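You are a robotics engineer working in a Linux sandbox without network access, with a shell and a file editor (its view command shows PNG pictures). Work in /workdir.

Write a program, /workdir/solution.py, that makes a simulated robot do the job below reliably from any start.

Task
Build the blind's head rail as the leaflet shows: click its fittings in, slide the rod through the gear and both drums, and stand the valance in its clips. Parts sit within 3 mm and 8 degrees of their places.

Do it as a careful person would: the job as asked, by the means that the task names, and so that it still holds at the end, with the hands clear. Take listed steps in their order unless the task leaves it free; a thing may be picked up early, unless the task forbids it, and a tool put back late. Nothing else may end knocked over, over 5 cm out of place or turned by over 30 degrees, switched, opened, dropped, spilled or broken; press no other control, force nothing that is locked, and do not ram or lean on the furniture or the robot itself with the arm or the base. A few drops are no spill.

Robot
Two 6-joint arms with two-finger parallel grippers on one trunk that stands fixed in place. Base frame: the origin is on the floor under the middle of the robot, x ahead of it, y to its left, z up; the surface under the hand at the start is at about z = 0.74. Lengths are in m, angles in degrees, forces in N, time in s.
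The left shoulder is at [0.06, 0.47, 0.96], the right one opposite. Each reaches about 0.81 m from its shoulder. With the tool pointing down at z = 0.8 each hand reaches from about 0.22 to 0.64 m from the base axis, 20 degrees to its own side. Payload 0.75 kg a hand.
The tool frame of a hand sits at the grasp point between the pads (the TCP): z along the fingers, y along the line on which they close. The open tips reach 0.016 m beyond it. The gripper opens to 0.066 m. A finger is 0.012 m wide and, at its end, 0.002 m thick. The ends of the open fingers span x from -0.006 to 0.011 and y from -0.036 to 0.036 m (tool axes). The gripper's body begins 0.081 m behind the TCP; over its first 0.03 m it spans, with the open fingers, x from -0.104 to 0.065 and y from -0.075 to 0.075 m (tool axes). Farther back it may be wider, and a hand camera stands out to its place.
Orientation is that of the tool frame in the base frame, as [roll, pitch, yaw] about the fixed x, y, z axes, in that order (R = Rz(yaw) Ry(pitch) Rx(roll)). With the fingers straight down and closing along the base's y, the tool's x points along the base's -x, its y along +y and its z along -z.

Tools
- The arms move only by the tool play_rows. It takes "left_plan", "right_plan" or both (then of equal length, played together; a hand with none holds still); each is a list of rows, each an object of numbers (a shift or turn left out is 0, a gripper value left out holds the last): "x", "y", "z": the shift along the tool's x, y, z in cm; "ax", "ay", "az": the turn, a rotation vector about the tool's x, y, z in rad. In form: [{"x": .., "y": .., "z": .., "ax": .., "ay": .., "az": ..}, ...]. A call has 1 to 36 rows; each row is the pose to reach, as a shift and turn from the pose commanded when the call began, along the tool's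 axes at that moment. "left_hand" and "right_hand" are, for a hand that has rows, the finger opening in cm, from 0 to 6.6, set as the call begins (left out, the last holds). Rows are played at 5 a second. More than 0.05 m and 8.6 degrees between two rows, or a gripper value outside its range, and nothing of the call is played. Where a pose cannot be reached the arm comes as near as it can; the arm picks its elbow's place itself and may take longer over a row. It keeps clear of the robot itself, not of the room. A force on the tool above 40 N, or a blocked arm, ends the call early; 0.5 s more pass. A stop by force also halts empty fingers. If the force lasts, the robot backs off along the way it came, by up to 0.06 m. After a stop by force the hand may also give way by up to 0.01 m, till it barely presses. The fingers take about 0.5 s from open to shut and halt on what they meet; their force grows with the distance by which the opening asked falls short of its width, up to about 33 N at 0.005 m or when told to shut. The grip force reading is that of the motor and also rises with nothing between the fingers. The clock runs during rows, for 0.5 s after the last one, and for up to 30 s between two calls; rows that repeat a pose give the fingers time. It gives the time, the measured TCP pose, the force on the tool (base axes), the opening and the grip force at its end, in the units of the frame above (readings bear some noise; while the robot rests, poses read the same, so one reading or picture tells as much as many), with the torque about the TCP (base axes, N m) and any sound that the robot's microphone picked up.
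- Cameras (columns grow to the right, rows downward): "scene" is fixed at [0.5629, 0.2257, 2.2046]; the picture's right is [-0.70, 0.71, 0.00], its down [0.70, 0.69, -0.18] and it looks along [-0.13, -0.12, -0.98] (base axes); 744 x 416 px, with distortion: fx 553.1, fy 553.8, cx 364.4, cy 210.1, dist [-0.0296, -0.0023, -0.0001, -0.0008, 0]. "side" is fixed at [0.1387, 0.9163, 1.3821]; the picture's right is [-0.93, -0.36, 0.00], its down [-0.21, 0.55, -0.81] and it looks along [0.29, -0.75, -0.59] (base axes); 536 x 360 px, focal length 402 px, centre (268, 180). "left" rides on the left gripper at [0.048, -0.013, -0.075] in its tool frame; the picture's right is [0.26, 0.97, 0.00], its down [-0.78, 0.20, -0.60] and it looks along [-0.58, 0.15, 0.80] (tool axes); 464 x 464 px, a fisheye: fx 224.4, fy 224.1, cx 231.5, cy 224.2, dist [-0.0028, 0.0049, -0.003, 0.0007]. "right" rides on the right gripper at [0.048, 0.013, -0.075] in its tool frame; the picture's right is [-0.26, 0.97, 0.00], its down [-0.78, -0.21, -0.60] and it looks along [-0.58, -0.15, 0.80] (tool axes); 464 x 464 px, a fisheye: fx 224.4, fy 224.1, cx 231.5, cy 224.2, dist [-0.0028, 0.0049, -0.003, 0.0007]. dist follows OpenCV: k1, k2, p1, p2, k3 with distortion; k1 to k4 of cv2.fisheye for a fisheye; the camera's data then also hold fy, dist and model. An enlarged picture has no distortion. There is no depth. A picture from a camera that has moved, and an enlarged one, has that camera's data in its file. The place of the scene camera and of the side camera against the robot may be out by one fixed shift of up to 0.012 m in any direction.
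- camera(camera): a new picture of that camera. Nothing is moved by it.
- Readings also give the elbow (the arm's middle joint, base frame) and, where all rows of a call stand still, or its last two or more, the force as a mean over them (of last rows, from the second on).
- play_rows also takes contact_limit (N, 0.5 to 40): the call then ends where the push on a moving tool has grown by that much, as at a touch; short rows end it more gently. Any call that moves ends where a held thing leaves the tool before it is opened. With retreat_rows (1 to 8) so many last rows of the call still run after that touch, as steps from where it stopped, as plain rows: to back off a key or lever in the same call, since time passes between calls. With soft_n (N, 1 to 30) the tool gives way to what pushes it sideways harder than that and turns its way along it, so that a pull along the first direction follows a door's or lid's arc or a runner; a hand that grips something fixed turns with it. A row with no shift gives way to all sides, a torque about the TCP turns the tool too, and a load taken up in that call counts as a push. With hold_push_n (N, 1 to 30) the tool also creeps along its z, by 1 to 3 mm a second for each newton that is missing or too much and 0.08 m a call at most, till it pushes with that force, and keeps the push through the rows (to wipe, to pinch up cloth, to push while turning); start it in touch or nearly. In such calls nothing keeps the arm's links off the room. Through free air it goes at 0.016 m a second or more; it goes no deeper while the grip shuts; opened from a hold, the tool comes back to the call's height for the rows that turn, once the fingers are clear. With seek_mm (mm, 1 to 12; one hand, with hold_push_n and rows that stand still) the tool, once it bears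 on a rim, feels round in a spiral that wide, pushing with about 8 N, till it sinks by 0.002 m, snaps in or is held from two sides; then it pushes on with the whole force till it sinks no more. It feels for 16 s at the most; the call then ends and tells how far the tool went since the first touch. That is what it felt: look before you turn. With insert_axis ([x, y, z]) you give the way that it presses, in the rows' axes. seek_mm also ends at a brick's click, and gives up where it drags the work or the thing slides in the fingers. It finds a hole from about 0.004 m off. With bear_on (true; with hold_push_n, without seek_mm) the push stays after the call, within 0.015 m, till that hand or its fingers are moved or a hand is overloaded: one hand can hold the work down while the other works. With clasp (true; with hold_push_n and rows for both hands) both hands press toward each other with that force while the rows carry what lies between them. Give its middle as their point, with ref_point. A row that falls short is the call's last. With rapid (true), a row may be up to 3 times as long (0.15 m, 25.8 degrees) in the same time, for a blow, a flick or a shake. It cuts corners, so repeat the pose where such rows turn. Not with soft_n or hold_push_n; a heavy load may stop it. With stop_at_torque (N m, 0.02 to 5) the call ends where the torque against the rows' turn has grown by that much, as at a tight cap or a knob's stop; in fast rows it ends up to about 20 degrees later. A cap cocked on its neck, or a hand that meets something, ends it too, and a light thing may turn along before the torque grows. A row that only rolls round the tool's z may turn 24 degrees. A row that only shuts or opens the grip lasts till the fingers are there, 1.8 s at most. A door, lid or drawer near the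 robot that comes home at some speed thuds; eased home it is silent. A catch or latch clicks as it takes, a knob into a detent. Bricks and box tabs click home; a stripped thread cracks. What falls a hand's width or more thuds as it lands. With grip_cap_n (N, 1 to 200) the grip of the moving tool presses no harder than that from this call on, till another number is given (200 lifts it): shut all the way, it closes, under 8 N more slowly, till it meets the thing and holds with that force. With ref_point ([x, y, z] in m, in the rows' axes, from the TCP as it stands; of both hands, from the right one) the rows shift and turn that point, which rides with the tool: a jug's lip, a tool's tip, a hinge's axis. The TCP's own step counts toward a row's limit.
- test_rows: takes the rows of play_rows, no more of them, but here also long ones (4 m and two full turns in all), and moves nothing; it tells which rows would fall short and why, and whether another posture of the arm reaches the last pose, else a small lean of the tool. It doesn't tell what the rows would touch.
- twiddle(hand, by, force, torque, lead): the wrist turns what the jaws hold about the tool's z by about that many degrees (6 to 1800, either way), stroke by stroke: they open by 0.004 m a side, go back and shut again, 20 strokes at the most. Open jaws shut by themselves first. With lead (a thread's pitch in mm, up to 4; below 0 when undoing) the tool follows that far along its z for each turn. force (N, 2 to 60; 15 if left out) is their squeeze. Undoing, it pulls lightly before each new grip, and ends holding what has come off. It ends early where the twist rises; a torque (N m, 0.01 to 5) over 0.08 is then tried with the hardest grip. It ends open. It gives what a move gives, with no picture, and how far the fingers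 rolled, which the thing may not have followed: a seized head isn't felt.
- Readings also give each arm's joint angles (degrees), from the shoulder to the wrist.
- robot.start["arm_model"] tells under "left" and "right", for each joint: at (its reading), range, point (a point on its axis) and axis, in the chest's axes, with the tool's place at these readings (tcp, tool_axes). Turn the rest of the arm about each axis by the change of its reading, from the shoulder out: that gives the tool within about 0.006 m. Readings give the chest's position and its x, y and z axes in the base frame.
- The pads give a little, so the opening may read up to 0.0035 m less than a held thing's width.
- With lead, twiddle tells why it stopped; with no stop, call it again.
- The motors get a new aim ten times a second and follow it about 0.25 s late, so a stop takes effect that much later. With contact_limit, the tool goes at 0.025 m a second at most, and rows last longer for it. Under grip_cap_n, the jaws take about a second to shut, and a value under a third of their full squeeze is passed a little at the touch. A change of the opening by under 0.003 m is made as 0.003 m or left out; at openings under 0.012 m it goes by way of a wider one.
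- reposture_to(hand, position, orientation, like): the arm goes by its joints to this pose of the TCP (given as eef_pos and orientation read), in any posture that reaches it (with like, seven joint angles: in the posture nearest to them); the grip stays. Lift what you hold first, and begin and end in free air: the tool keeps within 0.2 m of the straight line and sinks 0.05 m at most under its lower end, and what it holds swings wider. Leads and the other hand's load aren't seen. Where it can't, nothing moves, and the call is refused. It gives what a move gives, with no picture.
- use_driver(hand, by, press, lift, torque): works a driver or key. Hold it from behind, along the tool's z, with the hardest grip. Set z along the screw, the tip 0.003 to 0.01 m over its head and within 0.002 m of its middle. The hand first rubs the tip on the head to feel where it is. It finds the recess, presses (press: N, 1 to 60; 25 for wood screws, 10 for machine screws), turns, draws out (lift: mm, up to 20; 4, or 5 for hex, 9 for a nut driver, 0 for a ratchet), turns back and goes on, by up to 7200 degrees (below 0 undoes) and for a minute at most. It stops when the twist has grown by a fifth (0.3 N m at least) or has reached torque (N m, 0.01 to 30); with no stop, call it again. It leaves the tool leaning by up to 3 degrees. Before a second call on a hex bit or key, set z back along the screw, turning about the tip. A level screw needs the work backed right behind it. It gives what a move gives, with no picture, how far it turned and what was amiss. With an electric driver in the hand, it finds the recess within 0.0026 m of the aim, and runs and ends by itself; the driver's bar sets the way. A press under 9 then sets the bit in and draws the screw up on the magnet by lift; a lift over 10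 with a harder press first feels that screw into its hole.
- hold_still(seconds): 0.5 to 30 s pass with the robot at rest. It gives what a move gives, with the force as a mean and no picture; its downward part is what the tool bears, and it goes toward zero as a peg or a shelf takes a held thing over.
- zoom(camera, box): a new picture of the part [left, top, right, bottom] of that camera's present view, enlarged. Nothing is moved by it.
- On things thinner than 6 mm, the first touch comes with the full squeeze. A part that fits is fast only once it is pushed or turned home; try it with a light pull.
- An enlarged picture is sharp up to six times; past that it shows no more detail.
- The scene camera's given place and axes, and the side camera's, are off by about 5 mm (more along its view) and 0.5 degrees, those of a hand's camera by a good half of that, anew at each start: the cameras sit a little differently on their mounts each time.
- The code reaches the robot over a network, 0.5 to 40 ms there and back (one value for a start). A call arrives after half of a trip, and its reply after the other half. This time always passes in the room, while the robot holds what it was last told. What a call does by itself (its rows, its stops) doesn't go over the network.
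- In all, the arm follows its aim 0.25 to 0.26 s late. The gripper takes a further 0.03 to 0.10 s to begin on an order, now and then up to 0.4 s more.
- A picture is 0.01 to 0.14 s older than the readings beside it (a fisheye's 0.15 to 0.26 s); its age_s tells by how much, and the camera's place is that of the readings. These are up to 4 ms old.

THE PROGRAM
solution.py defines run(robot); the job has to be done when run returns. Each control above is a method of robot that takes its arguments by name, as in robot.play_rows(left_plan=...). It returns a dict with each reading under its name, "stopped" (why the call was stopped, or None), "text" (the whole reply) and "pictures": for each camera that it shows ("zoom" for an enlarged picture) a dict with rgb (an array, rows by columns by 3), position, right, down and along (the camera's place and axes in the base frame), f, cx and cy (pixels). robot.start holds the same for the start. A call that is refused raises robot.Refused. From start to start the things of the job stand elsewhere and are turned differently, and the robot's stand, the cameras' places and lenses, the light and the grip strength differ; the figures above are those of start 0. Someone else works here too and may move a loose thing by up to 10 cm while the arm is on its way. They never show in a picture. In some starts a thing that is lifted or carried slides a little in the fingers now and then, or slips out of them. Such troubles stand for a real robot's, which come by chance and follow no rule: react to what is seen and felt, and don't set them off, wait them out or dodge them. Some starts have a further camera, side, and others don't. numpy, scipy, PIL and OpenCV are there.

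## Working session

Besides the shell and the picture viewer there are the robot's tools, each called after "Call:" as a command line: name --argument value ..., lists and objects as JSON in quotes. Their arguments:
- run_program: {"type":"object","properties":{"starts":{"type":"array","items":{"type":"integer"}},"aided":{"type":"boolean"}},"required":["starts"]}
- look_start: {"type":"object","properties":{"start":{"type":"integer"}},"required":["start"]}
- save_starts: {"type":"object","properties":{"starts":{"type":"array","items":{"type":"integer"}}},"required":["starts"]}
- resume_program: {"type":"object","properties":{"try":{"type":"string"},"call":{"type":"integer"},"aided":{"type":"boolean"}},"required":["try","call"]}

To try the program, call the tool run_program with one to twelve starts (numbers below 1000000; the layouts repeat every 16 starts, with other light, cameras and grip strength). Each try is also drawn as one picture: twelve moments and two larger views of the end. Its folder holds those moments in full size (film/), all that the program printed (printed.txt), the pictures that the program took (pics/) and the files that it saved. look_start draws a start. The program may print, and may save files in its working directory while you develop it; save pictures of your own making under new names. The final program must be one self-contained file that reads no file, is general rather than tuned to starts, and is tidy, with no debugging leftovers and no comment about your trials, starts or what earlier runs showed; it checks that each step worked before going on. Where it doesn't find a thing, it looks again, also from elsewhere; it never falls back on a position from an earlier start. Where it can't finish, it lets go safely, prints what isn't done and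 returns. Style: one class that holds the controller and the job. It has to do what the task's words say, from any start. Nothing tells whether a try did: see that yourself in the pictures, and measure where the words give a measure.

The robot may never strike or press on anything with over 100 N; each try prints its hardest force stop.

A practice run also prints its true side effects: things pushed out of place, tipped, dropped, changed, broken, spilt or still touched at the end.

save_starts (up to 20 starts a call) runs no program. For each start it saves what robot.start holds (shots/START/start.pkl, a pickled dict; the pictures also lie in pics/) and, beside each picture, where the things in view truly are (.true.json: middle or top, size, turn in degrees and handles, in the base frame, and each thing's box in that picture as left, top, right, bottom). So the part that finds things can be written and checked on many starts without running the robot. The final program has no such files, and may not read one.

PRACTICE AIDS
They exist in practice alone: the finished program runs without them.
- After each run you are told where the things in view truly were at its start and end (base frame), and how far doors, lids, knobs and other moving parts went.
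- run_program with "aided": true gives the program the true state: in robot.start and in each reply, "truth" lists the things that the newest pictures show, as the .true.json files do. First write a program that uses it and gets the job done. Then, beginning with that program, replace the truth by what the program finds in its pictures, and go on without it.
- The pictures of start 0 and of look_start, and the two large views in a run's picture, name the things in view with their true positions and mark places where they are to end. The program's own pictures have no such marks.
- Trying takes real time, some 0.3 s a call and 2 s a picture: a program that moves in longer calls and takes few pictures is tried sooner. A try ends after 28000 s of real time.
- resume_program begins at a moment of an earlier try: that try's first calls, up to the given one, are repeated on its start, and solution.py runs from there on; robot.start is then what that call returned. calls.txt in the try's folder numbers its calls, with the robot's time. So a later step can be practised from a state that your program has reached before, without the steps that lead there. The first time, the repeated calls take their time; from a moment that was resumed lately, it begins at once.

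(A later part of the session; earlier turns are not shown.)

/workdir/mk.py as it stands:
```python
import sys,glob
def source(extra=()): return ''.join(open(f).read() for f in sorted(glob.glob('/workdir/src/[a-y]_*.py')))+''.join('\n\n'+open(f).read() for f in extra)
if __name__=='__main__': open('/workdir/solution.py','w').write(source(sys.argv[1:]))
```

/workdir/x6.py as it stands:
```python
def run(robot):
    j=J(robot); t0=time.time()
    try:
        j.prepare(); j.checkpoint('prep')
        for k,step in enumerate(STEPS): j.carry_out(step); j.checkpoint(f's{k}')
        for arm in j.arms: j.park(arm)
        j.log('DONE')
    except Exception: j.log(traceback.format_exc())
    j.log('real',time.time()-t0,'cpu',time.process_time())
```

```bash
cd /workdir && ls && wc -l src/* dbg.py x6.py mk.py && cat src/a_geom.py src/b_fit.py
```

```text
bak
board.pkl
cal.py
cal2.py
dbg.py
det.pkl
dev.py
e1.py
e2.py
e3.py
e4.py
e5.py
e6.py
e7.py
e8.py
f1.py
f10.py
f11.py
f12.py
f13.py
f14.py
f15.py
f16.py
f17.py
f18.py
f2.py
f3.py
f4.py
f5.py
f6.py
f7.py
f8.py
f9.py
finger.pkl
g1.py
h1.py
h2.py
kin.pkl
lib0.py
mk.py
models.py
mont.py
old_chain.py
pics
plot.py
railviews.pkl
rect.py
rest.pkl
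runs
shots
solution.py
src
start0
stitch.py
t.py
t1.py
t2.py
t3.py
t4.py
t5.py
t6.py
truth.py
v
x1.py
x2.py
x3.py
x4.py
x5.py
x6.py
x7.py
x8.py
   212 src/a_geom.py
   219 src/b_fit.py
    84 src/c_arm.py
   218 src/d_shapes.py
   176 src/e_find.py
   149 src/m_class.py
   172 src/n_know.py
   136 src/o_see.py
   114 src/p_plan.py
   109 src/q_moves.py
   210 src/r_job.py
    92 dbg.py
     9 x6.py
     3 mk.py
  1903 total
import itertools
import math
from types import SimpleNamespace as Record

import cv2
import numpy as np
from scipy.spatial import ConvexHull
from scipy.spatial.transform import Rotation

MM = 0.001
DEG = math.pi / 180
X, Y, Z = np.eye(3)


# ---------------------------------------------------------------- rigid poses

def unit(v):
    return v / (np.linalg.norm(v, axis=-1, keepdims=True) + 1e-12)


def rotation(vector):
    return cv2.Rodrigues(np.asarray(vector, float))[0]


def rotvec(matrix):
    sine = 0.5 * np.array([matrix[2, 1] - matrix[1, 2], matrix[0, 2] - matrix[2, 0], matrix[1, 0] - matrix[0, 1]])
    size, cosine = math.sqrt(sine @ sine), 0.5 * (matrix[0, 0] + matrix[1, 1] + matrix[2, 2] - 1)
    if cosine < -0.9:
        return Rotation.from_matrix(matrix[:3, :3]).as_rotvec()
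    return sine * (math.atan2(size, cosine) / size) if size > 1e-12 else sine


def pose(position=(0, 0, 0), axes=None):
    out = np.eye(4)
    out[:3, 3] = position
    if axes is not None:
        out[:3, :3] = axes
    return out


def shift(x=0.0, y=0.0, z=0.0):
    """A shift given in mm."""
    return pose((x * MM, y * MM, z * MM))


def turn(axis, degrees):
    return pose(axes=rotation(axis * degrees * DEG))


def inverse(frame):
    return pose(-frame[:3, :3].T @ frame[:3, 3], frame[:3, :3].T)


def apply(frame, points):
    return np.asarray(points) @ frame[:3, :3].T + frame[:3, 3]


def nudge(frame, step):
    """The frame shifted by step[:3] and turned about its own origin by step[3:], both in the outer axes."""
    return pose(frame[:3, 3] + step[:3], rotation(step[3:]) @ frame[:3, :3])


def gap(goal, frame):
    """The step that nudges the frame onto the goal."""
    return np.concatenate([goal[:3, 3] - frame[:3, 3], rotvec(goal[:3, :3] @ frame[:3, :3].T)])


def cross_matrix(v):
    return np.array([[0, -v[2], v[1]], [v[2], 0, -v[0]], [-v[1], v[0], 0]])


# ---------------------------------------------------------------- solids made of convex pieces (corners in mm)

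def box(xs, ys, zs):
    return np.array([(x, y, z) for x in xs for y in ys for z in zs], float)


def prism(span, outline):
    """An outline in (y, z), drawn out along x."""
    return np.array([(x, y, z) for x in span for y, z in outline], float)


def barrel(profile, y=0.0, z=0.0, sides=24):
    """A round piece along x, from a list of (x, radius)."""
    angles = np.arange(sides) * 2 * math.pi / sides
    return np.array([(x, y + r * math.sin(a), z + r * math.cos(a)) for x, r in profile for a in angles])


def mirrored(piece, x=1, y=1):
    return piece * np.array([x, y, 1.0])


def piece_depths(body, points):
    """For each point and piece, how far the point lies outside the piece (below zero: inside)."""
    return np.maximum.reduceat(points @ body.planes[:, :3].T + body.planes[:, 3], body.starts, axis=1)


def solid(pieces, fillet=0.0, spacing=1.0):
    """A body with the planes of its pieces and with samples along the edges that a camera can show."""
    planes, starts, edges, corners, splits = [], [], [], [], []
    for piece in pieces:
        piece = np.asarray(piece, float) * MM
        hull = ConvexHull(piece)
        starts.append(len(planes))
        for plane in hull.equations:
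            if all(plane[:3] @ other[:3] < 1 - 1e-7 for other in planes[starts[-1]:]):
                planes.append(plane)
        for face, others in enumerate(hull.neighbors):
            for k, other in enumerate(others):
                first, second = hull.equations[face, :3], hull.equations[other, :3]
                if other > face and first @ second < 1 - 1e-7:
                    edges.append((np.delete(hull.simplices[face], k) + len(corners), first, second))
        corners.extend(piece)
        splits.append(len(corners))
    corners = np.array(corners)
    rows = []
    for (a, b), first, second in edges:
        count = max(1, int(np.linalg.norm(corners[b] - corners[a]) / (spacing * MM)))
        rows += [(a, b, (k + 0.5) / count, *first, *second) for k in range(count)]
    rows = np.array(rows)
    body = Record(planes=np.array(planes), starts=np.array(starts), corners=corners, splits=splits[:-1], spacing=spacing * MM)
    ends, part = rows[:, :2].astype(int), rows[:, 2:3]
    points = corners[ends[:, 0]] * (1 - part) + corners[ends[:, 1]] * part
    along, first, second = unit(corners[ends[:, 1]] - corners[ends[:, 0]]), rows[:, 3:6], rows[:, 6:9]
    across = np.cross(along, first)
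    filled = sum(piece_depths(body, points + 0.1 * MM * (math.cos(a) * first + math.sin(a) * across)).min(1) < 0
                 for a in (np.arange(16) + 0.5) * math.pi / 8)
    sharp = (first * second).sum(1) < 0.9
    keep = np.where(sharp, (filled != 8) & (filled < 15), filled <= 8)
    body.points, body.along, body.first, body.second = points[keep], along[keep], first[keep], second[keep]
    body.ends, body.part = ends[keep], part[keep]
    body.sharp, body.hollow = sharp[keep], filled[keep] > 8
    body.fillet = np.where(body.sharp & ~body.hollow, fillet * MM, 0.0)[:, None]
    body.rank = (np.arange(keep.sum()) * 0.6180339887) % 1
    body.low, body.high = corners.min(0), corners.max(0)
    body.centre, body.radius = (body.low + body.high) / 2, np.linalg.norm(body.high - body.low) / 2
    return body


def clearance(points, obstacles, most=0.02):
    """How far each point lies from the obstacles, a list of (body, pose), up to a limit."""
    room, low, high = np.full(len(points), most), points.min(0), points.max(0)
    for body, frame in obstacles:
        centre = apply(frame, body.centre)
        if np.linalg.norm(centre - np.clip(centre, low, high)) < body.radius + most:
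            local = (points - frame[:3, 3]) @ frame[:3, :3]
            near = ((local > body.low - most) & (local < body.high + most)).all(1)
            if near.any():
                room[near] = np.minimum(room[near], piece_depths(body, local[near]).min(1))
    return room


def blocked(body, eye, points):
    """Which sight lines from the eye to the points (both in the body's frame) pass through the body."""
    out = np.zeros(len(points), bool)
    rays = points - eye
    with np.errstate(divide='ignore', invalid='ignore'):
        a, b = (body.low - eye) / rays, (body.high - eye) / rays
        near = np.maximum(np.minimum(a, b).max(1), 0) < np.minimum(np.maximum(a, b).min(1), 1)
        if near.any():
            slope = rays[near].astype(np.float32) @ body.planes[:, :3].T.astype(np.float32) + np.float32(1e-12)
            cut = -(body.planes[:, :3] @ eye + body.planes[:, 3]).astype(np.float32) / slope
            enter = np.maximum.reduceat(np.where(slope < 0, cut, 0), body.starts, axis=1)
            leave = np.minimum.reduceat(np.where(slope > 0, cut, 1), body.starts, axis=1)
            out[near] = (np.maximum(enter, 0) < np.minimum(leave, 1)).any(1)
    return out


# ---------------------------------------------------------------- cameras

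def camera_pose(picture):
    axes = np.array([picture['right'], picture['down'], picture['along']], float).T
    u, _, vt = np.linalg.svd(axes)
    return pose(picture['position'], u @ vt)


def project(picture, points):
    """Pixels of points that are given in the camera's frame."""
    x, y, z = points[..., 0], points[..., 1], points[..., 2]
    model, k = picture.get('model'), picture.get('dist')
    if model == 'fisheye':
        r = np.hypot(x, y) + 1e-12
        angle = np.arctan2(r, z)
        a2 = angle * angle
        scale = angle * (1 + a2 * (k[0] + a2 * (k[1] + a2 * (k[2] + a2 * k[3])))) / r
        x, y = x * scale, y * scale
    else:
        z = np.maximum(z, 1e-4)
        x, y = x / z, y / z
        if k is not None:
            r2 = np.minimum(x * x + y * y, 2.0)
            gain = 1 + r2 * (k[0] + r2 * (k[1] + r2 * k[4]))
            x, y = (x * gain + 2 * k[2] * x * y + k[3] * (r2 + 2 * x * x),
                    y * gain + k[2] * (r2 + 2 * y * y) + 2 * k[3] * x * y)
    return np.stack([picture['f'] * x + picture['cx'] - 0.5,
                     picture.get('fy', picture['f']) * y + picture['cy'] - 0.5], -1)


def in_picture(picture, points, pixels, margin=4):
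    height, width = picture['rgb'].shape[:2]
    inside = ((pixels[..., 0] > margin) & (pixels[..., 0] < width - 1 - margin) & (pixels[..., 1] > margin)
              & (pixels[..., 1] < height - 1 - margin) & (points[..., 2] > 0.01))
    if picture.get('model') == 'fisheye':
        inside &= np.hypot(pixels[..., 0] - picture['cx'], pixels[..., 1] - picture['cy']) < 1.04 * picture['f']
    return inside


def sample(image, pixels):
    pixels = np.asarray(pixels, np.float32)
    flat = pixels.reshape(-1, 1, 2) if pixels.ndim == 2 else pixels
    out = cv2.remap(image, flat[..., 0], flat[..., 1], cv2.INTER_LINEAR, borderMode=cv2.BORDER_REPLICATE)
    return out[:, 0] if pixels.ndim == 2 else out


# ---------------------------------------------------------------- fitting the edges of solids to a picture

def prepare(picture):
    """Adds the smoothed picture and its colour gradients, scaled so that 1 is a faint edge."""
    if 'slopes' not in picture:
        raw = np.asarray(picture['rgb'], np.float32)
        smooth = cv2.GaussianBlur(raw, (0, 0), 0.8)
        slopes = [cv2.Sobel(smooth, cv2.CV_32F, 1 - k, k, scale=0.125) for k in (0, 1)]
        size = np.sqrt((slopes[0] ** 2 + slopes[1] ** 2).mean(2))
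        noise = float(np.percentile(size[::3, ::3], 35))
        picture.update(smooth=smooth, slopes=slopes,
                       faint=0.4 + 2.0 * noise + 0.012 * cv2.blur(smooth.mean(2), (5, 5)))
    return picture


def edge_samples(picture, items, index, step=3.0, most=500):
    """The visible edge samples of one of the items, a list of (body, its pose in the camera's frame)."""
    body, frame = items[index][:2]
    eye = inverse(frame)[:3, 3]
    sight = eye - body.points
    first, second = (sight * body.first).sum(1), (sight * body.second).sum(1)
    distance = np.linalg.norm(sight, axis=1)
    outline = first * second < 0
    density = body.spacing * picture['f'] / distance / step
    chosen = np.flatnonzero((outline | (body.sharp & (first > 0))) & (body.rank < density))
    seen = apply(frame, body.points[chosen])
    chosen = chosen[in_picture(picture, seen, project(picture, seen))]
    if len(chosen) > 2 * most:
        chosen = chosen[body.rank[chosen] < np.minimum(density[chosen], 1) * 2 * most / len(chosen)]
    sight, n1, n2 = unit(sight[chosen]), body.first[chosen], body.second[chosen]
    outward = unit(np.cross(body.along[chosen], sight))
    outward *= np.sign((outward * (n1 + n2)).sum(1, keepdims=True) + 1e-12)
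    probes = apply(frame, body.points[chosen] + 0.3 * MM * sight + 0.05 * MM * unit(n1 + n2))
    clear = np.ones(len(chosen), bool)
    for other, place, *_ in items:
        back = inverse(place)
        clear[clear] = ~blocked(other, back[:3, 3], apply(back, probes[clear]))
    clear &= np.linalg.norm(np.cross(body.along[chosen], sight), axis=1) > 0.3
    bulge = np.where(outline[chosen, None], outward, unit(n1 + n2))
    core = (n1 + n2) / np.maximum(1 + (n1 * n2).sum(1, keepdims=True), 0.5)
    points = body.points[chosen] + body.fillet[chosen] * (bulge - core)
    weight = np.where(body.hollow[chosen], 0.4, np.where(outline[chosen], 1.0, 0.6))
    chosen = chosen[clear]
    return Record(index=chosen, points=points[clear], along=body.along[chosen], outward=outward[clear],
                  weight=weight[clear], outline=outline[chosen] & ~body.hollow[chosen])


def edge_geometry(picture, frame, edges):
    """Pixels, outward normals in the picture, and how a nudge of the pose moves each sample along its normal."""
    points = apply(frame, edges.points)
    pixels = project(picture, points)
    rates = np.stack([project(picture, points + 1e-6 * axis) - pixels for axis in (X, Y, Z)], -1) * 1e6
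    tangent = unit(np.einsum('nij,nj->ni', rates, edges.along @ frame[:3, :3].T))
    normal = np.stack([-tangent[:, 1], tangent[:, 0]], -1)
    pull = np.einsum('ni,nij->nj', normal, rates)
    sign = np.sign((pull * (edges.outward @ frame[:3, :3].T)).sum(1, keepdims=True) + 1e-12)
    pull *= sign
    return pixels, normal * sign, np.hstack([pull, np.cross(points - frame[:3, 3], pull)])


def edge_profiles(picture, pixels, normal, reach):
    """How clearly the picture shows an edge of each sample's direction, pixel by pixel along its normal."""
    offsets = np.arange(-reach, reach + 1, dtype=np.float32)
    spots = pixels[:, None] + offsets[None, :, None] * normal[:, None]
    gx, gy = (sample(slope, spots) for slope in picture['slopes'])
    nx, ny = normal[:, None, :1].astype(np.float32), normal[:, None, 1:].astype(np.float32)
    across = np.sqrt(((gx * nx + gy * ny) ** 2).mean(2))
    along = np.sqrt(((gy * nx - gx * ny) ** 2).mean(2))
    strength = np.maximum(across - 1.2 * along, 0) / sample(picture['faint'], spots)
    left, middle, right = across[:, :-2], across[:, 1:-1], across[:, 2:]
    peak = (middle >= left) & (middle > right)
    fine = 0.5 * (left - right) / np.minimum(left - 2 * middle + right, -1e-6)
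    quality = strength[:, 1:-1] ** 2 / (1.5 + strength[:, 1:-1] ** 2) * (0.7 + 0.3 * np.tanh(strength[:, 1:-1] / 6))
    return offsets[1:-1] + np.clip(fine, -0.5, 0.5), np.where(peak, quality, 0)


def match_edges(picture, items, frames, samples, reach):
    """For all samples: the candidate edges, and the rates by which the items' nudges move the samples."""
    rows, offsets, qualities = [], [], []
    for k, (frame, edges) in enumerate(zip(frames, samples)):
        if len(edges.points):
            pixels, normal, rates = edge_geometry(picture, frame, edges)
            offset, quality = edge_profiles(picture, pixels, normal, reach)
            row = np.zeros((len(rates), 6 * len(frames)))
            row[:, 6 * k:6 * k + 6] = rates
            rows.append(row)
            offsets.append(offset)
            qualities.append(quality)
    return np.vstack(rows), np.vstack(offsets), np.vstack(qualities)


def best_match(offsets, qualities, moved, width):
    miss = offsets - moved[:, None]
    support = qualities * np.exp(-0.5 * (miss / width) ** 2)
    best = support.argmax(1)[:, None]
    return np.take_along_axis(miss, best, 1)[:, 0], np.take_along_axis(support, best, 1)[:, 0]


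def fit_edges(picture, items, count, spread, search=True, trust=0.05):
    """Fits the first `count` items to the picture; the others only hide things.

    `spread` maps independent unit errors to the items' nudges. The result holds the fitted poses, the
    information that the picture gives on their nudges, and for each item the share of its edges that were found.
    """
    prepare(picture)
    start = [item[1] for item in items[:count]]

    def placed(errors):
        steps = (spread @ errors).reshape(-1, 6)
        return [nudge(frame, step) for frame, step in zip(start, steps)]

    def visible(frames, step, most):
        scene = [(item[0], frame) for item, frame in zip(items, frames)] + list(items[count:])
        return [edge_samples(picture, scene, k, step, most) for k in range(count)]

    def descend(errors, rates, offsets, qualities, weight, widths):
        change = np.zeros(len(errors))
        for width in widths:
            miss, support = best_match(offsets, qualities, rates @ change, width)
            pull = weight * support / (support + 0.25) * trust * 4 / width ** 2
            change += np.linalg.solve(rates.T @ (rates * pull[:, None]) + np.eye(len(errors)),
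                                      rates.T @ (pull * miss) - errors - change)
        miss, support = best_match(offsets, qualities, rates @ change, widths[-1])
        merit = (weight * support).sum() * trust * 4 - 0.5 * (errors + change) @ (errors + change)
        return errors + change, merit

    guesses = [np.zeros(spread.shape[1])]
    samples = visible(start, 5.0, 160)
    if sum(len(edges.points) for edges in samples) < 8:
        return None
    if search:
        guesses += coarse_guesses(picture, start, samples, spread)
    outcomes = []
    for errors in guesses:
        frames = placed(errors)
        if errors.any():
            samples = visible(frames, 5.0, 160)
        if sum(len(edges.points) for edges in samples) >= 8:
            weight = np.concatenate([edges.weight for edges in samples])
            for reach, widths in ((9, (3.0, 2.5, 2.0)), (5, (1.6, 1.2, 1.0))):
                rates, offsets, qualities = match_edges(picture, items, placed(errors), samples, reach)
                errors, merit = descend(errors, rates @ spread, offsets, qualities, weight, widths)
            outcomes.append((merit, errors))
    errors = max(outcomes, key=lambda outcome: outcome[0])[1]
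    samples = visible(placed(errors), 2.5, 450)
    weight = np.concatenate([edges.weight for edges in samples])
    if len(weight) < 8:
        return None
    for widths in ((1.2, 1.0, 0.8), (0.8, 0.7, 0.7)):
        rates, offsets, qualities = match_edges(picture, items, placed(errors), samples, 4)
        before = errors
        errors, _ = descend(errors, rates @ spread, offsets, qualities, weight, widths)
    miss, support = best_match(offsets, qualities, rates @ spread @ (errors - before), 0.8)
    pull = weight * support / (support + 0.25) * trust * 4 / 0.7 ** 2
    owner = np.concatenate([np.full(len(edges.points), k) for k, edges in enumerate(samples)])
    amount = np.bincount(owner, weight, count)
    return Record(frames=placed(errors), errors=errors, information=rates.T @ (rates * pull[:, None]),
                  gradient=rates.T @ (pull * miss), amount=amount, samples=samples, miss=miss, support=support,
                  found=np.bincount(owner, weight * support, count) / np.maximum(amount, 1e-9))


def direction_maps(picture, window, cell):
    """For eight directions: how clearly each cell of the window shows an edge that runs that way."""
    gx, gy = (slope[window] for slope in picture['slopes'])
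    xx, yy, xy = (a[..., 0] * b[..., 0] + a[..., 1] * b[..., 1] + a[..., 2] * b[..., 2]
                  for a, b in ((gx, gx), (gy, gy), (gx, gy)))
    size = np.hypot(xx - yy, 2 * xy) + np.float32(1e-6)
    strength = size / (3 * picture['faint'][window] ** 2)
    quality = strength / (3 + strength) * (0.6 + 0.4 * strength / (40 + strength))
    cosine, sine = (xx - yy) / size, 2 * xy / size
    maps = []
    for k in range(8):
        match = np.maximum(cosine * np.float32(math.cos(k * math.pi / 4)) + sine * np.float32(math.sin(k * math.pi / 4)), 0)
        maps.append(cv2.dilate(quality * match * match, np.ones((cell, cell), np.uint8), anchor=(0, 0))[::cell, ::cell])
    return np.stack(maps, -1)


def coarse_guesses(picture, frames, samples, spread, keep=3):
    """Errors within the spread under which the samples fall near edges of their own direction."""
    pixels, normals, rates = [], [], []
    for k, (frame, edges) in enumerate(zip(frames, samples)):
        if len(edges.points):
            here, normal, _ = edge_geometry(picture, frame, edges)
            steps = [project(picture, apply(nudge(frame, 1e-5 * step), edges.points)) - here for step in np.eye(6)]
            pixels.append(here)
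            normals.append(normal)
            rates.append(np.stack(steps, -1) * 1e5 @ spread[6 * k:6 * k + 6])
    pixels, normals, rates = np.vstack(pixels), np.vstack(normals), np.vstack(rates)
    weight = np.concatenate([edges.weight for edges in samples]).astype(np.float32)
    _, sizes, axes = np.linalg.svd(rates.reshape(-1, rates.shape[2]) / math.sqrt(len(rates)), full_matrices=False)
    axes, sizes = axes[sizes > 0.3], sizes[sizes > 0.3]
    if not len(sizes) or sizes[0] < 0.8:
        return []
    rates = (rates @ axes.T).astype(np.float32)
    reach = min(3.5 * sizes[0] + 6, 120)
    left, top = np.maximum(pixels.min(0) - reach, 0).astype(int)
    right, bottom = (pixels.max(0) + reach).astype(int)
    cell = 2 if sizes[0] > 4 else 1
    maps = direction_maps(picture, (slice(top, bottom), slice(left, right)), cell)
    direction = np.rint(np.arctan2(normals[:, 1], normals[:, 0]) * 8 / math.pi).astype(int)[:, None] % 8
    base = ((pixels - (left, top) + 0.5) / cell).astype(np.float32)
    random = np.random.default_rng(0)
    crowd = random.normal(size=(1500, len(sizes))) * 1.25
    for width in np.geomspace(max(sizes[0] / 3.5, 1.8), 1.3, 4):
        span = 2 * int(0.7 * width / cell + 0.5) + 1
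        field = cv2.GaussianBlur(cv2.dilate(maps, np.ones((span, span), np.uint8)), (0, 0), 0.6 * width / cell)
        field -= 0.5 * cv2.blur(field, (4 * span + 5, 4 * span + 5))
        u, v = (np.clip(base[:, k:k + 1] + rates[:, k] @ (crowd.T / cell).astype(np.float32), 0,
                        field.shape[1 - k] - 1).astype(np.int32) for k in (0, 1))
        merit = weight @ field[v, u, direction] / weight.sum() - 0.002 * (crowd ** 2).sum(1)
        order, leaders = np.argsort(-merit)[:300], []
        while len(order) and len(leaders) < 10:
            leaders.append(crowd[order[0]])
            order = order[np.linalg.norm((crowd[order] - leaders[-1]) * sizes, axis=1) > 1.5 * width]
        scatter = np.minimum(0.8 * width / sizes, 0.8)
        crowd = np.vstack([leaders] + [leader + random.normal(size=(90, len(sizes))) * scatter for leader in leaders])
    return [leader @ axes for leader in leaders[:keep]]
```

```bash
cd /workdir && cat src/c_arm.py src/d_shapes.py
```

```text
# ---------------------------------------------------------------- the arms: turning base, shoulder, elbow, ball wrist

USED_JOINTS = [0, 1, 3, 4, 5, 6]
FRICTION = np.array([0.30, 0.58, 0.40, 0.10, 0.10, 0.35]) * DEG     # how far a moving joint trails its aim
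GIVE = np.array([1.33, 0.21, 0.24, 0.90, 0.45, 5.00]) * DEG         # how far a joint yields to 1 N m
DOWN = pose(axes=np.diag([-1.0, 1.0, -1.0]))


def arm_chain(model, chest):
    """An arm's measures, with joint angles that count in the same sense on both sides."""
    points, side = np.array(model['point']), math.copysign(1, model['axis'][0][2])
    signs, upper = np.array([side, 1, 1, side, 1, side]), points[3] - points[1]
    limits = np.array(model['range'])[USED_JOINTS] * signs[:, None] * DEG
    return Record(signs=signs, shoulder=np.asarray(chest) + points[1], upper=np.linalg.norm(upper),
                  fore=np.linalg.norm(points[5] - points[3]), hand=np.linalg.norm(model['tcp'] - points[5]),
                  kink=math.atan2(upper @ np.cross(model['axis'][1], Z), upper[2]) - model['at'][1] * DEG,
                  low=limits.min(1), high=limits.max(1))


def spin_y(angle):
    c, s = math.cos(angle), math.sin(angle)
    return np.array([[c, 0, s], [0, 1, 0], [-s, 0, c]])


def spin_z(angle):
    c, s = math.cos(angle), math.sin(angle)
    return np.array([[c, -s, 0], [s, c, 0], [0, 0, 1]])


def links(chain, q):
    """The tool's pose, and for each joint its axis and a point on it."""
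    base = spin_z(q[0])
    elbow = chain.shoulder + (base @ spin_y(q[1] + chain.kink))[:, 2] * chain.upper
    fore = base @ spin_y(q[1] + q[2])
    wrist = elbow + fore[:, 2] * chain.fore
    rolled = fore @ spin_z(q[3])
    tool = rolled @ spin_y(q[4]) @ spin_z(q[5])
    axes = np.array([Z, base[:, 1], base[:, 1], fore[:, 2], rolled[:, 1], tool[:, 2]])
    points = np.array([chain.shoulder, chain.shoulder, elbow, wrist, wrist, wrist])
    return pose(wrist + tool[:, 2] * chain.hand, tool), axes, points


def forward(chain, q):
    return links(chain, q)[0]


def joint_rates(chain, q, point):
    """How each joint nudges a frame at this point that rides on the tool."""
    _, axes, points = links(chain, q)
    return np.vstack([np.cross(axes, point - points).T, axes.T])


def solve_joints(chain, tools):
    """The joints for tool poses, elbow up and wrist bent down, limits aside. Out of reach, the arm is stretched."""
    x, y, z = np.moveaxis(tools[..., :3, 3] - tools[..., :3, 2] * chain.hand - chain.shoulder, -1, 0)
    bend = np.arccos(np.clip((x * x + y * y + z * z - chain.upper ** 2 - chain.fore ** 2) / (2 * chain.upper * chain.fore), -1, 1))
    swing = np.arctan2(y, x)
    lean = np.arctan2(np.hypot(x, y), z) - np.arctan2(np.sin(bend), chain.upper / chain.fore + np.cos(bend))
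    (c0, c1), (s0, s1) = np.cos([swing, lean + bend])[..., None], np.sin([swing, lean + bend])[..., None]
    out, up = c0 * tools[..., 0, :3] + s0 * tools[..., 1, :3], tools[..., 2, :3]
    u, v, w = c1 * out - s1 * up, c0 * tools[..., 1, :3] - s0 * tools[..., 0, :3], s1 * out + c1 * up
    return np.stack([swing, lean - chain.kink, bend + chain.kink, np.arctan2(v[..., 2], u[..., 2]),
                     np.arccos(np.clip(w[..., 2], -1, 1)), np.arctan2(w[..., 1], -w[..., 0])], -1)


def strain(chain, q):
    """How awkward these postures are; infinite for those that leave no room to correct."""
    low, high = chain.low + 8 * DEG, chain.high - 8 * DEG
    low[[2, 4]], low[0], high[0] = (16 * DEG + chain.kink, 14 * DEG), -100 * DEG, 100 * DEG
    spare = np.minimum(q - low, high - q).min(-1)
    return np.where(spare > 0, np.maximum(1 - spare / (22 * DEG), 0) ** 2, np.inf)


def sag(chain, q):
    """How far the arm's own weight bends each joint past its aim."""
    tool, axes, points = links(chain, q)
    shoulder, _, elbow, wrist = points[:4]
    hand = wrist + 0.105 * tool[:3, 2] - 0.007 * tool[:3, 0]
    weights = np.array([[0, 0, 0], [5.6, 5.0, 4.9], [0, 5.0, 4.9], [0, 0, 4.9], [0, 0, 4.9], [0, 0, 4.9]])
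    centres = np.array([shoulder + 0.67 * (elbow - shoulder), elbow + 0.62 * (wrist - elbow), hand])
    levers = weights @ centres - weights.sum(1, keepdims=True) * points
    return GIVE * (axes[:, 1] * levers[:, 0] - axes[:, 0] * levers[:, 1])


# ---------------------------------------------------------------- the gripper (mm, in the tool's frame)

TABLE = 0.74
OPEN = 0.066
CRUISE = TABLE + 0.075          # the height at which the hand and its load pass over the work
TIP = shift(3.8, 0, 15.6)       # the middle between the fingertips


def finger_pieces():
    """The finger on the +y side of the shut gripper."""
    def corners(x, z, outer):
        return [(x, 0.098 * (15.65 - z) - 0.1, z), (x, outer, z)]

    front, back = corners(19.2, -38.5, 25.7), corners(-22.9, -44.6, 28.5)
    knuckle = [p for a in np.arange(24) * math.pi / 12 for p in corners(21.1 + 7.8 * math.sin(a), 7.8 * math.cos(a) - 51.3, 24.2)]
    root = front + corners(-22.9, -44.6, 24.2) + corners(-26.3, -56, 24.2) + corners(21.1, -56, 24.2)
    return [np.vstack([box((-1.4, 9.0), (-0.1, 0.02), (15.65,)), front, back]), np.array(knuckle), np.array(root)]


def hand_probes():
    """Points on the hand's surface: their places, how they move with the opening, and the room that each needs."""
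    rows = []
    for depth in (0, 2, 4.5, 7, 10, 13, 16, 20, 24, 28, 33, 38, 44, 50, 57, 65, 74, 85):
        x0, x1, y0, y1 = (np.interp(depth, (0, 54, 62, 85), side) for side in
                          ((-2, -21.5, -26, -27), (9.5, 21, 29, 27), (0, 5.3, 6, 6), (0.8, 26, 26, 24)))
        xs = np.linspace(x0, x1, 5)
        ring = [(x, y1) for x in xs] + [(x, y0) for x in xs[::2]] + [(x, (y0 + y1) / 2) for x in (x0, x1)]
        rows += [(x, side * y, 15.65 - depth, side / 2, max(depth - 25, 0) * 0.06) for x, y in ring for side in (1, -1)]
    body = [box(np.linspace(-27, 27, 4), np.linspace(-75, 75, 11), (-81,)), box((-27, 27), (-75, -38, 0, 38, 75), (-105,)),
            box((43, 54, 65), (-24, -8, 8, 24), (-73, -90)), box((-104, -85, -66, -47), (-21, 0, 21), (-94, -125)),
            box((-35, 35), (-35, 35), (-140, -175, -215))]
    rows = np.array(rows + [(*point, 0, 5) for point in np.vstack(body)])
    return Record(points=rows[:, :3] * MM, spread=rows[:, 3:4] * Y, room=rows[:, 4] * MM)


def hand_points(tool, opening):
    return apply(tool, HAND.points + HAND.spread * opening)


def hand_room(tool, opening, obstacles):
    """How much room the hand has to spare in this pose."""
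    points = hand_points(tool, opening)
    return (np.minimum(clearance(points, obstacles), points[:, 2] - TABLE + 1.5 * MM) - HAND.room).min()


FINGERS = [solid([mirrored(piece, 1, side) for piece in finger_pieces()]) for side in (1, -1)]
FINGER_ROOTS = [solid([box((-24, 19), (-side * 6, side * 22), (-81, -54))], spacing=20) for side in (1, -1)]
PALM = solid([box((-27, 30), (-75, 75), (-110, -80))], spacing=20)
HAND = hand_probes()
PLATFORM = solid([box((-200, 185), (-605, 605), (780, 835))], spacing=50)


# ---------------------------------------------------------------- the kit (mm; x along the rail, z up)

def both_ways(piece, x=-1, y=1):
    return [piece, mirrored(piece, x, y)]


def rail_pieces():
    ribs = (-220.6, -205.2, -187.2, -157.1, -121.8, -77.7, 77.7, 121.8, 150.1, 186.3, 205.2, 220.6)
    nubs = [x + side * 10.9 for x in (-139, 0, 139) for side in (1, -1)]
    return ([box((-222, 222), (-28.5, 28.5), (0, 1.9))] + both_ways(box((-222, 222), (26.1, 28.5), (0, 39.8)), 1, -1)
            + [box((x - 1, x + 1), (-15.1, 15.1), (1.9, 7.5)) for x in ribs]
            + [box((x - 1.5, x + 1.5), (-28.5, -26.1), (39.8, 42.5)) for x in nubs])


def rest_pieces():
    blocks = [((-13, 63), (0, 6)), ((-12.9, 8.6), (6, 16)), ((-12.9, -5.3), (6, 22.2)), ((5.3, 8.6), (6, 22.2)),
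              ((33.4, 39.4), (6, 25.8)), ((47.3, 53.4), (6, 25.8))]
    return [box((-110, 110), (15.2, 35), (0, 6))] + [p for ys, zs in blocks for p in both_ways(box((110, 130), ys, zs))]


def board_pieces():
    return ([box((-150, 150), (-30, 30), (0, 6)), box((-6, 144), (0, 1.8), (6, 40))]
            + [box((x - 12.5, x + 12.5), (y - 0.8, y + 0.8), (6, 8.6)) for x in (-115, -40) for y in (-12.8, 12.8)])


def cradle_pieces():
    post = prism((15, 20), [(7.55, 3.2), (20.1, 3.2), (20.1, 34.6), (11, 34.6), (7.55, 24.7)])
    return ([box((-20, 20), (-25, 25), (0, 3.2))] + both_ways(box((15, 20), (-7.55, 7.55), (3.2, 13.4)))
            + both_ways(post) + both_ways(mirrored(post, 1, -1)))


def clip_pieces():
    span = (-7.9, 7.9)
    return [prism(span, [(-3, 0), (0, 4.1), (0, 42), (-1.4, 42), (-3, 40.4)]), box(span, (0, 6.4), (38.2, 42)),
            prism(span, [(3.3, 38.2), (6.4, 38.2), (6.4, 26.1), (4.6, 26.1), (3.3, 28.6)]), box(span, (-13.1, -3), (0, 4.1)),
            prism(span, [(-13.1, 4.1), (-10, 4.1), (-10, 16.2), (-12, 21.2), (-13.1, 21.2)])]


def resting_poses(body, twins):
    """The poses in which the body can lie on a level top, the steadiest first."""
    cells = np.random.default_rng(0).uniform(body.low, body.high, (4000, 3))
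    middle = cells[piece_depths(body, cells).min(1) < 0].mean(0)
    planes, found = ConvexHull(body.corners).equations, []
    for plane in planes[np.argsort(-(planes[:, :3] @ middle + planes[:, 3]))]:
        down = plane[:3]
        if any((twin[:3, :3] @ down) @ other[2, :3] < -0.97 for _, other in found for twin in twins):
            continue
        forth = unit(np.cross(Y if abs(down[1]) < 0.8 else Z, -down))
        frame = pose((0, 0, -plane[3]), [forth, np.cross(-down, forth), -down])
        corners = apply(frame, body.corners)
        foot = ConvexHull(corners[corners[:, 2] < 0.01 * MM, :2]).equations
        margin = -(foot[:, :2] @ apply(frame, middle)[:2] + foot[:, 2]).max()
        if margin > 0.8 * MM:
            frame[:2, 3] = -apply(frame, body.centre)[:2]
            found.append((margin / apply(frame, middle)[2], frame))
    return [frame for _, frame in sorted(found, key=lambda one: -one[0])]


def kind(name, pieces, tint, fillet=0.0, spacing=1.0, twins=(), rolls=False, count=1, rests=None, steady=1):
    """A kind of thing. Its twins are the turns about its middle that leave it looking the same; the first `steady` of
    its rests are fit to put it down in."""
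    body = solid(pieces, fillet, spacing)
    twins = [np.eye(4)] + [pose(body.centre) @ turn(axis, 180) @ pose(-body.centre) for axis in twins]
    return Record(name=name, body=body, tint=np.float32(tint), twins=twins, rolls=rolls, count=count, steady=steady,
                  long=body.radius > 0.1, rests=rests or resting_poses(body, twins))


# A tint is a list of shades: (brightness, red, blue) against the table in logarithms, then their spreads.
WHITE = [(0.6, -0.13, 0.09, 0.4, 0.05, 0.07)]
GREY = [(0.4, -0.18, 0.16, 0.35, 0.05, 0.06)]
CREAM = [(0.67, -0.1, -0.01, 0.3, 0.04, 0.06)]
BLUE = [(0.0, -0.58, 0.52, 0.45, 0.2, 0.16)]
WOOD = [(0.4, 0.065, -0.16, 0.25, 0.04, 0.08), (-0.35, 0.2, -0.38, 0.3, 0.05, 0.1)]
BLACK = [(-0.25, -0.125, 0.125, 0.35, 0.05, 0.06), (-1.15, -0.04, 0.06, 0.3, 0.08, 0.1)]
BRASS = [(0.1, 0.04, -0.6, 0.5, 0.07, 0.2)]
ORANGE = [(0.5, 0.14, -0.32, 0.25, 0.06, 0.2), (-0.1, 0.29, -0.7, 0.3, 0.05, 0.18), (-0.85, 0.41, -1.0, 0.35, 0.08, 0.22)]

LEVEL = [np.eye(4)]
RAIL = kind('head rail', rail_pieces(), WHITE, 0.3, 1.5, rests=LEVEL)
REST = kind('rest', rest_pieces(), WOOD, 0.0, 1.5, rests=LEVEL)
BOARD = kind('board', board_pieces(), WOOD, 0.0, 1.5, rests=LEVEL)
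LEAFLET = kind('leaflet', [prism((-210, 210), [(0, 0), (148, 257), (149, 256.4), (1, 0)])], WHITE, 0.0, 3.0, rests=LEVEL)
ROD = kind('tilt rod', [barrel([(-176, 1.5), (-168, 3.2), (168, 3.2), (176, 1.5)], sides=16)], GREY, 0.0, 1.5,
           rolls=True, rests=[shift(z=3)])
VALANCE = kind('valance', [box((-225, 225), (-3, 3), (0, 52))], WHITE, 0.3, 1.5, (Z,), rests=LEVEL)
GEAR = kind('tilt gear', [box((-13, 13), (-25, 25), (0, 8.4)), barrel([(-13, 13), (13, 13)], 0, 20.6)]
            + both_ways(box((-11.2, 11.2), (10.7, 22.8), (8.4, 28.8)), 1, -1), GREY, 0.8, twins=(Z,), steady=2)
LOCK = kind('cord lock', [box((-16, 16), (-25, 25), (0, 8.3))] + both_ways(box((12.3, 16), (-20, 20), (8.3, 31.7)))
            + both_ways(barrel([(-12.3, 4.8), (12.3, 4.8)], 8.1, 23.6, 16), 1, -1), BLACK + BRASS, 0.5, twins=(Z,), steady=3)
CRADLE = kind('drum cradle', cradle_pieces(), CREAM, 0.3, twins=(Z,), count=2, steady=3)
DRUM = kind('ladder drum', [barrel([(-20, 7), (20, 7)]), barrel([(-13.5, 11.6), (-12, 13), (12, 13), (13.5, 11.6)])],
            BLUE, twins=(X, Y, Z), rolls=True, count=2, rests=[shift(z=13), shift(z=20) @ turn(Y, 90)])
COVER = kind('drum cover', [box((-21, 21), (-22, 22), (7.3, 9.7)), box((-4.9, 4.9), (-14.7, 14.7), (9.7, 19.8))]
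             + both_ways(prism((15, 20), [(-9.2, 7.3), (9.2, 7.3), (-7, 0), (7, 0)])), GREY, 0.3, twins=(Z,), count=2)
PLATE = kind('end plate', [box((-5.5, 5.5), (-25.5, 25.5), (0, 36.7))], BLACK, 0.3, twins=(X, Y, Z), count=2, steady=2)
CLIP = kind('valance clip', clip_pieces(), ORANGE, 0.2, 0.7, count=3, steady=2)
CLIP.rests.sort(key=lambda rest: -abs(rest[2, 0]))
FITTINGS = [GEAR, LOCK, CRADLE, DRUM, COVER, PLATE, CLIP]


# ---------------------------------------------------------------- how the parts can be held, and where they go

def grips(kind, pinches):
    """All ways to hold a thing, from pinches given as (middle, closing axis, width, cost).

    Each way has the tool's pose in the thing's frame, with the fingertips a little past the pinch's middle.
    """
    found = {}
    for middle, axis, width, cost in pinches:
        for twin, side, angle in itertools.product(kind.twins, (1, -1), np.arange(0, 360, 7.5)):
            closing = side * twin[:3, :3] @ axis
            forth = rotation(closing * angle * DEG) @ np.roll(axis, 1)
            tool = pose(apply(twin, np.array(middle) * MM) + 3 * MM * forth,
                        np.array([np.cross(closing, forth), closing, forth]).T) @ inverse(TIP)
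            if piece_depths(kind.body, hand_points(tool, width * MM)).min() > -0.5 * MM:
                found[tuple(np.round(tool, 4).flat)] = tool, width * MM, cost
    tools, widths, costs = map(np.array, zip(*found.values()))
    return Record(tools=tools, widths=widths, costs=costs)


GEAR.grips = grips(GEAR, [((0, 0, 14), X, 26, 0), ((0, 0, 27), X, 26, 0.6), ((0, 0, 19), Y, 45.6, 0)])
LOCK.grips = grips(LOCK, [((0, 0, 18), X, 32, 0), ((0, 0, 26), X, 32, 0.4), ((0, 0, 4.2), Y, 50, 1)])
CRADLE.grips = grips(CRADLE, [((0, 0, 11), X, 40, 0), ((0, 13, 20), X, 40, 0.7), ((0, 14.5, 28), X, 40, 1.2),
                              ((17.5, 0, 18), Y, 40.2, 2)])
DRUM.grips = grips(DRUM, [((0, 0, 0), Y, 26, 0), ((0, 0, 0), X, 40, 2)])
COVER.grips = grips(COVER, [((0, 0, 16), X, 9.8, 0), ((0, 0, 16), Y, 29.4, 0.3), ((0, 0, 8.5), Y, 44, 2), ((0, 0, 6), X, 42, 2)])
PLATE.grips = grips(PLATE, [((0, 0, 22), X, 11, 0), ((0, 0, 30), X, 11, 0.4), ((0, 0, 18.35), Y, 51, 0.3),
                            ((1.5, 0, 22), Y, 51, 0), ((0, 0, 18.35), Z, 36.7, 0.5)])
CLIP.grips = grips(CLIP, [((0, 1.7, 34), Y, 9.4, 0), ((2, 1.7, 36), Y, 9.4, 0.3), ((-2, 1.7, 36), Y, 9.4, 0.3),
                          ((0, -6.55, 11), Y, 13.1, 1), ((0, -1, 21), Z, 42, 2)])
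VALANCE.grips = grips(VALANCE, [((x, 0, 45), Y, 6, x / 60) for x in (0, 30, 60)])


def rod_grips(places, rolls, leans):
    """Ways to hold the rod from above, with the hand leaning toward its rear end."""
    ways = np.array(list(itertools.product(places, rolls, leans)))
    tools = [shift(x) @ turn(X, roll) @ turn(Y, -lean) @ DOWN @ shift(z=4) @ inverse(TIP) for x, roll, lean in ways]
    return Record(tools=np.array(tools), widths=np.full(len(ways), 6 * MM), costs=np.abs(ways[:, 0] + 25) / 100)


ROD.grips = rod_grips((0, -25, -50), range(-45, 46, 15), range(0, 46, 5))
ROD_PULLS = rod_grips((0,), (-15, 0, 15), (0, 10, 20, 30)).tools
ROD_TIP, ROD_AXIS = 176, 23.7
HOLES = (-185, -120, 80)        # where the holes of the gear and of the drums begin along the rail
ON_REST = [(ROD, shift(0, 0, 19)), (VALANCE, shift(0, 43.3, 6))]


def leaflet_steps():
    """Each step has a kind of thing, its seat on the rail, and the gates on its way down to there.

    A gate is a narrow gap: how high above its seat the thing is when it gets there, and how far aside it should be.
    """
    inside = ((37, 0), (4.5, 0))
    rows = [('the', GEAR, (-172.2, 0, 3), inside), ('the', LOCK, (168.2, 0, 3), inside)]
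    for kind, z, gates in ((CRADLE, 3, inside), (DRUM, 23.8, ((21, 0),)), (COVER, 30.6, ((7, 0),))):
        rows += [('the left', kind, (-99.8, 0, z), gates), ('the right', kind, (99.8, 0, z), gates)]
    rows += [('the', ROD, (-24, 0, ROD_AXIS), ()), ('the left', PLATE, (-213, 0, 3), inside), ('the right', PLATE, (213, 0, 3), inside)]
    rows += [(which, CLIP, (x, -28.5, 1.6), ((38, -2), (13, 0))) for which, x in (('the left', -139), ('the middle', 0), ('the right', 139))]
    rows += [('the', VALANCE, (0, -35, 5.7), ((38, -3), (17, 0.5)))]
    return [Record(name=f'{which} {kind.name}', kind=kind, seat=shift(*place), gates=gates, clicks=kind not in (DRUM, ROD, VALANCE))
            for which, kind, place, gates in rows]


STEPS = leaflet_steps()
```

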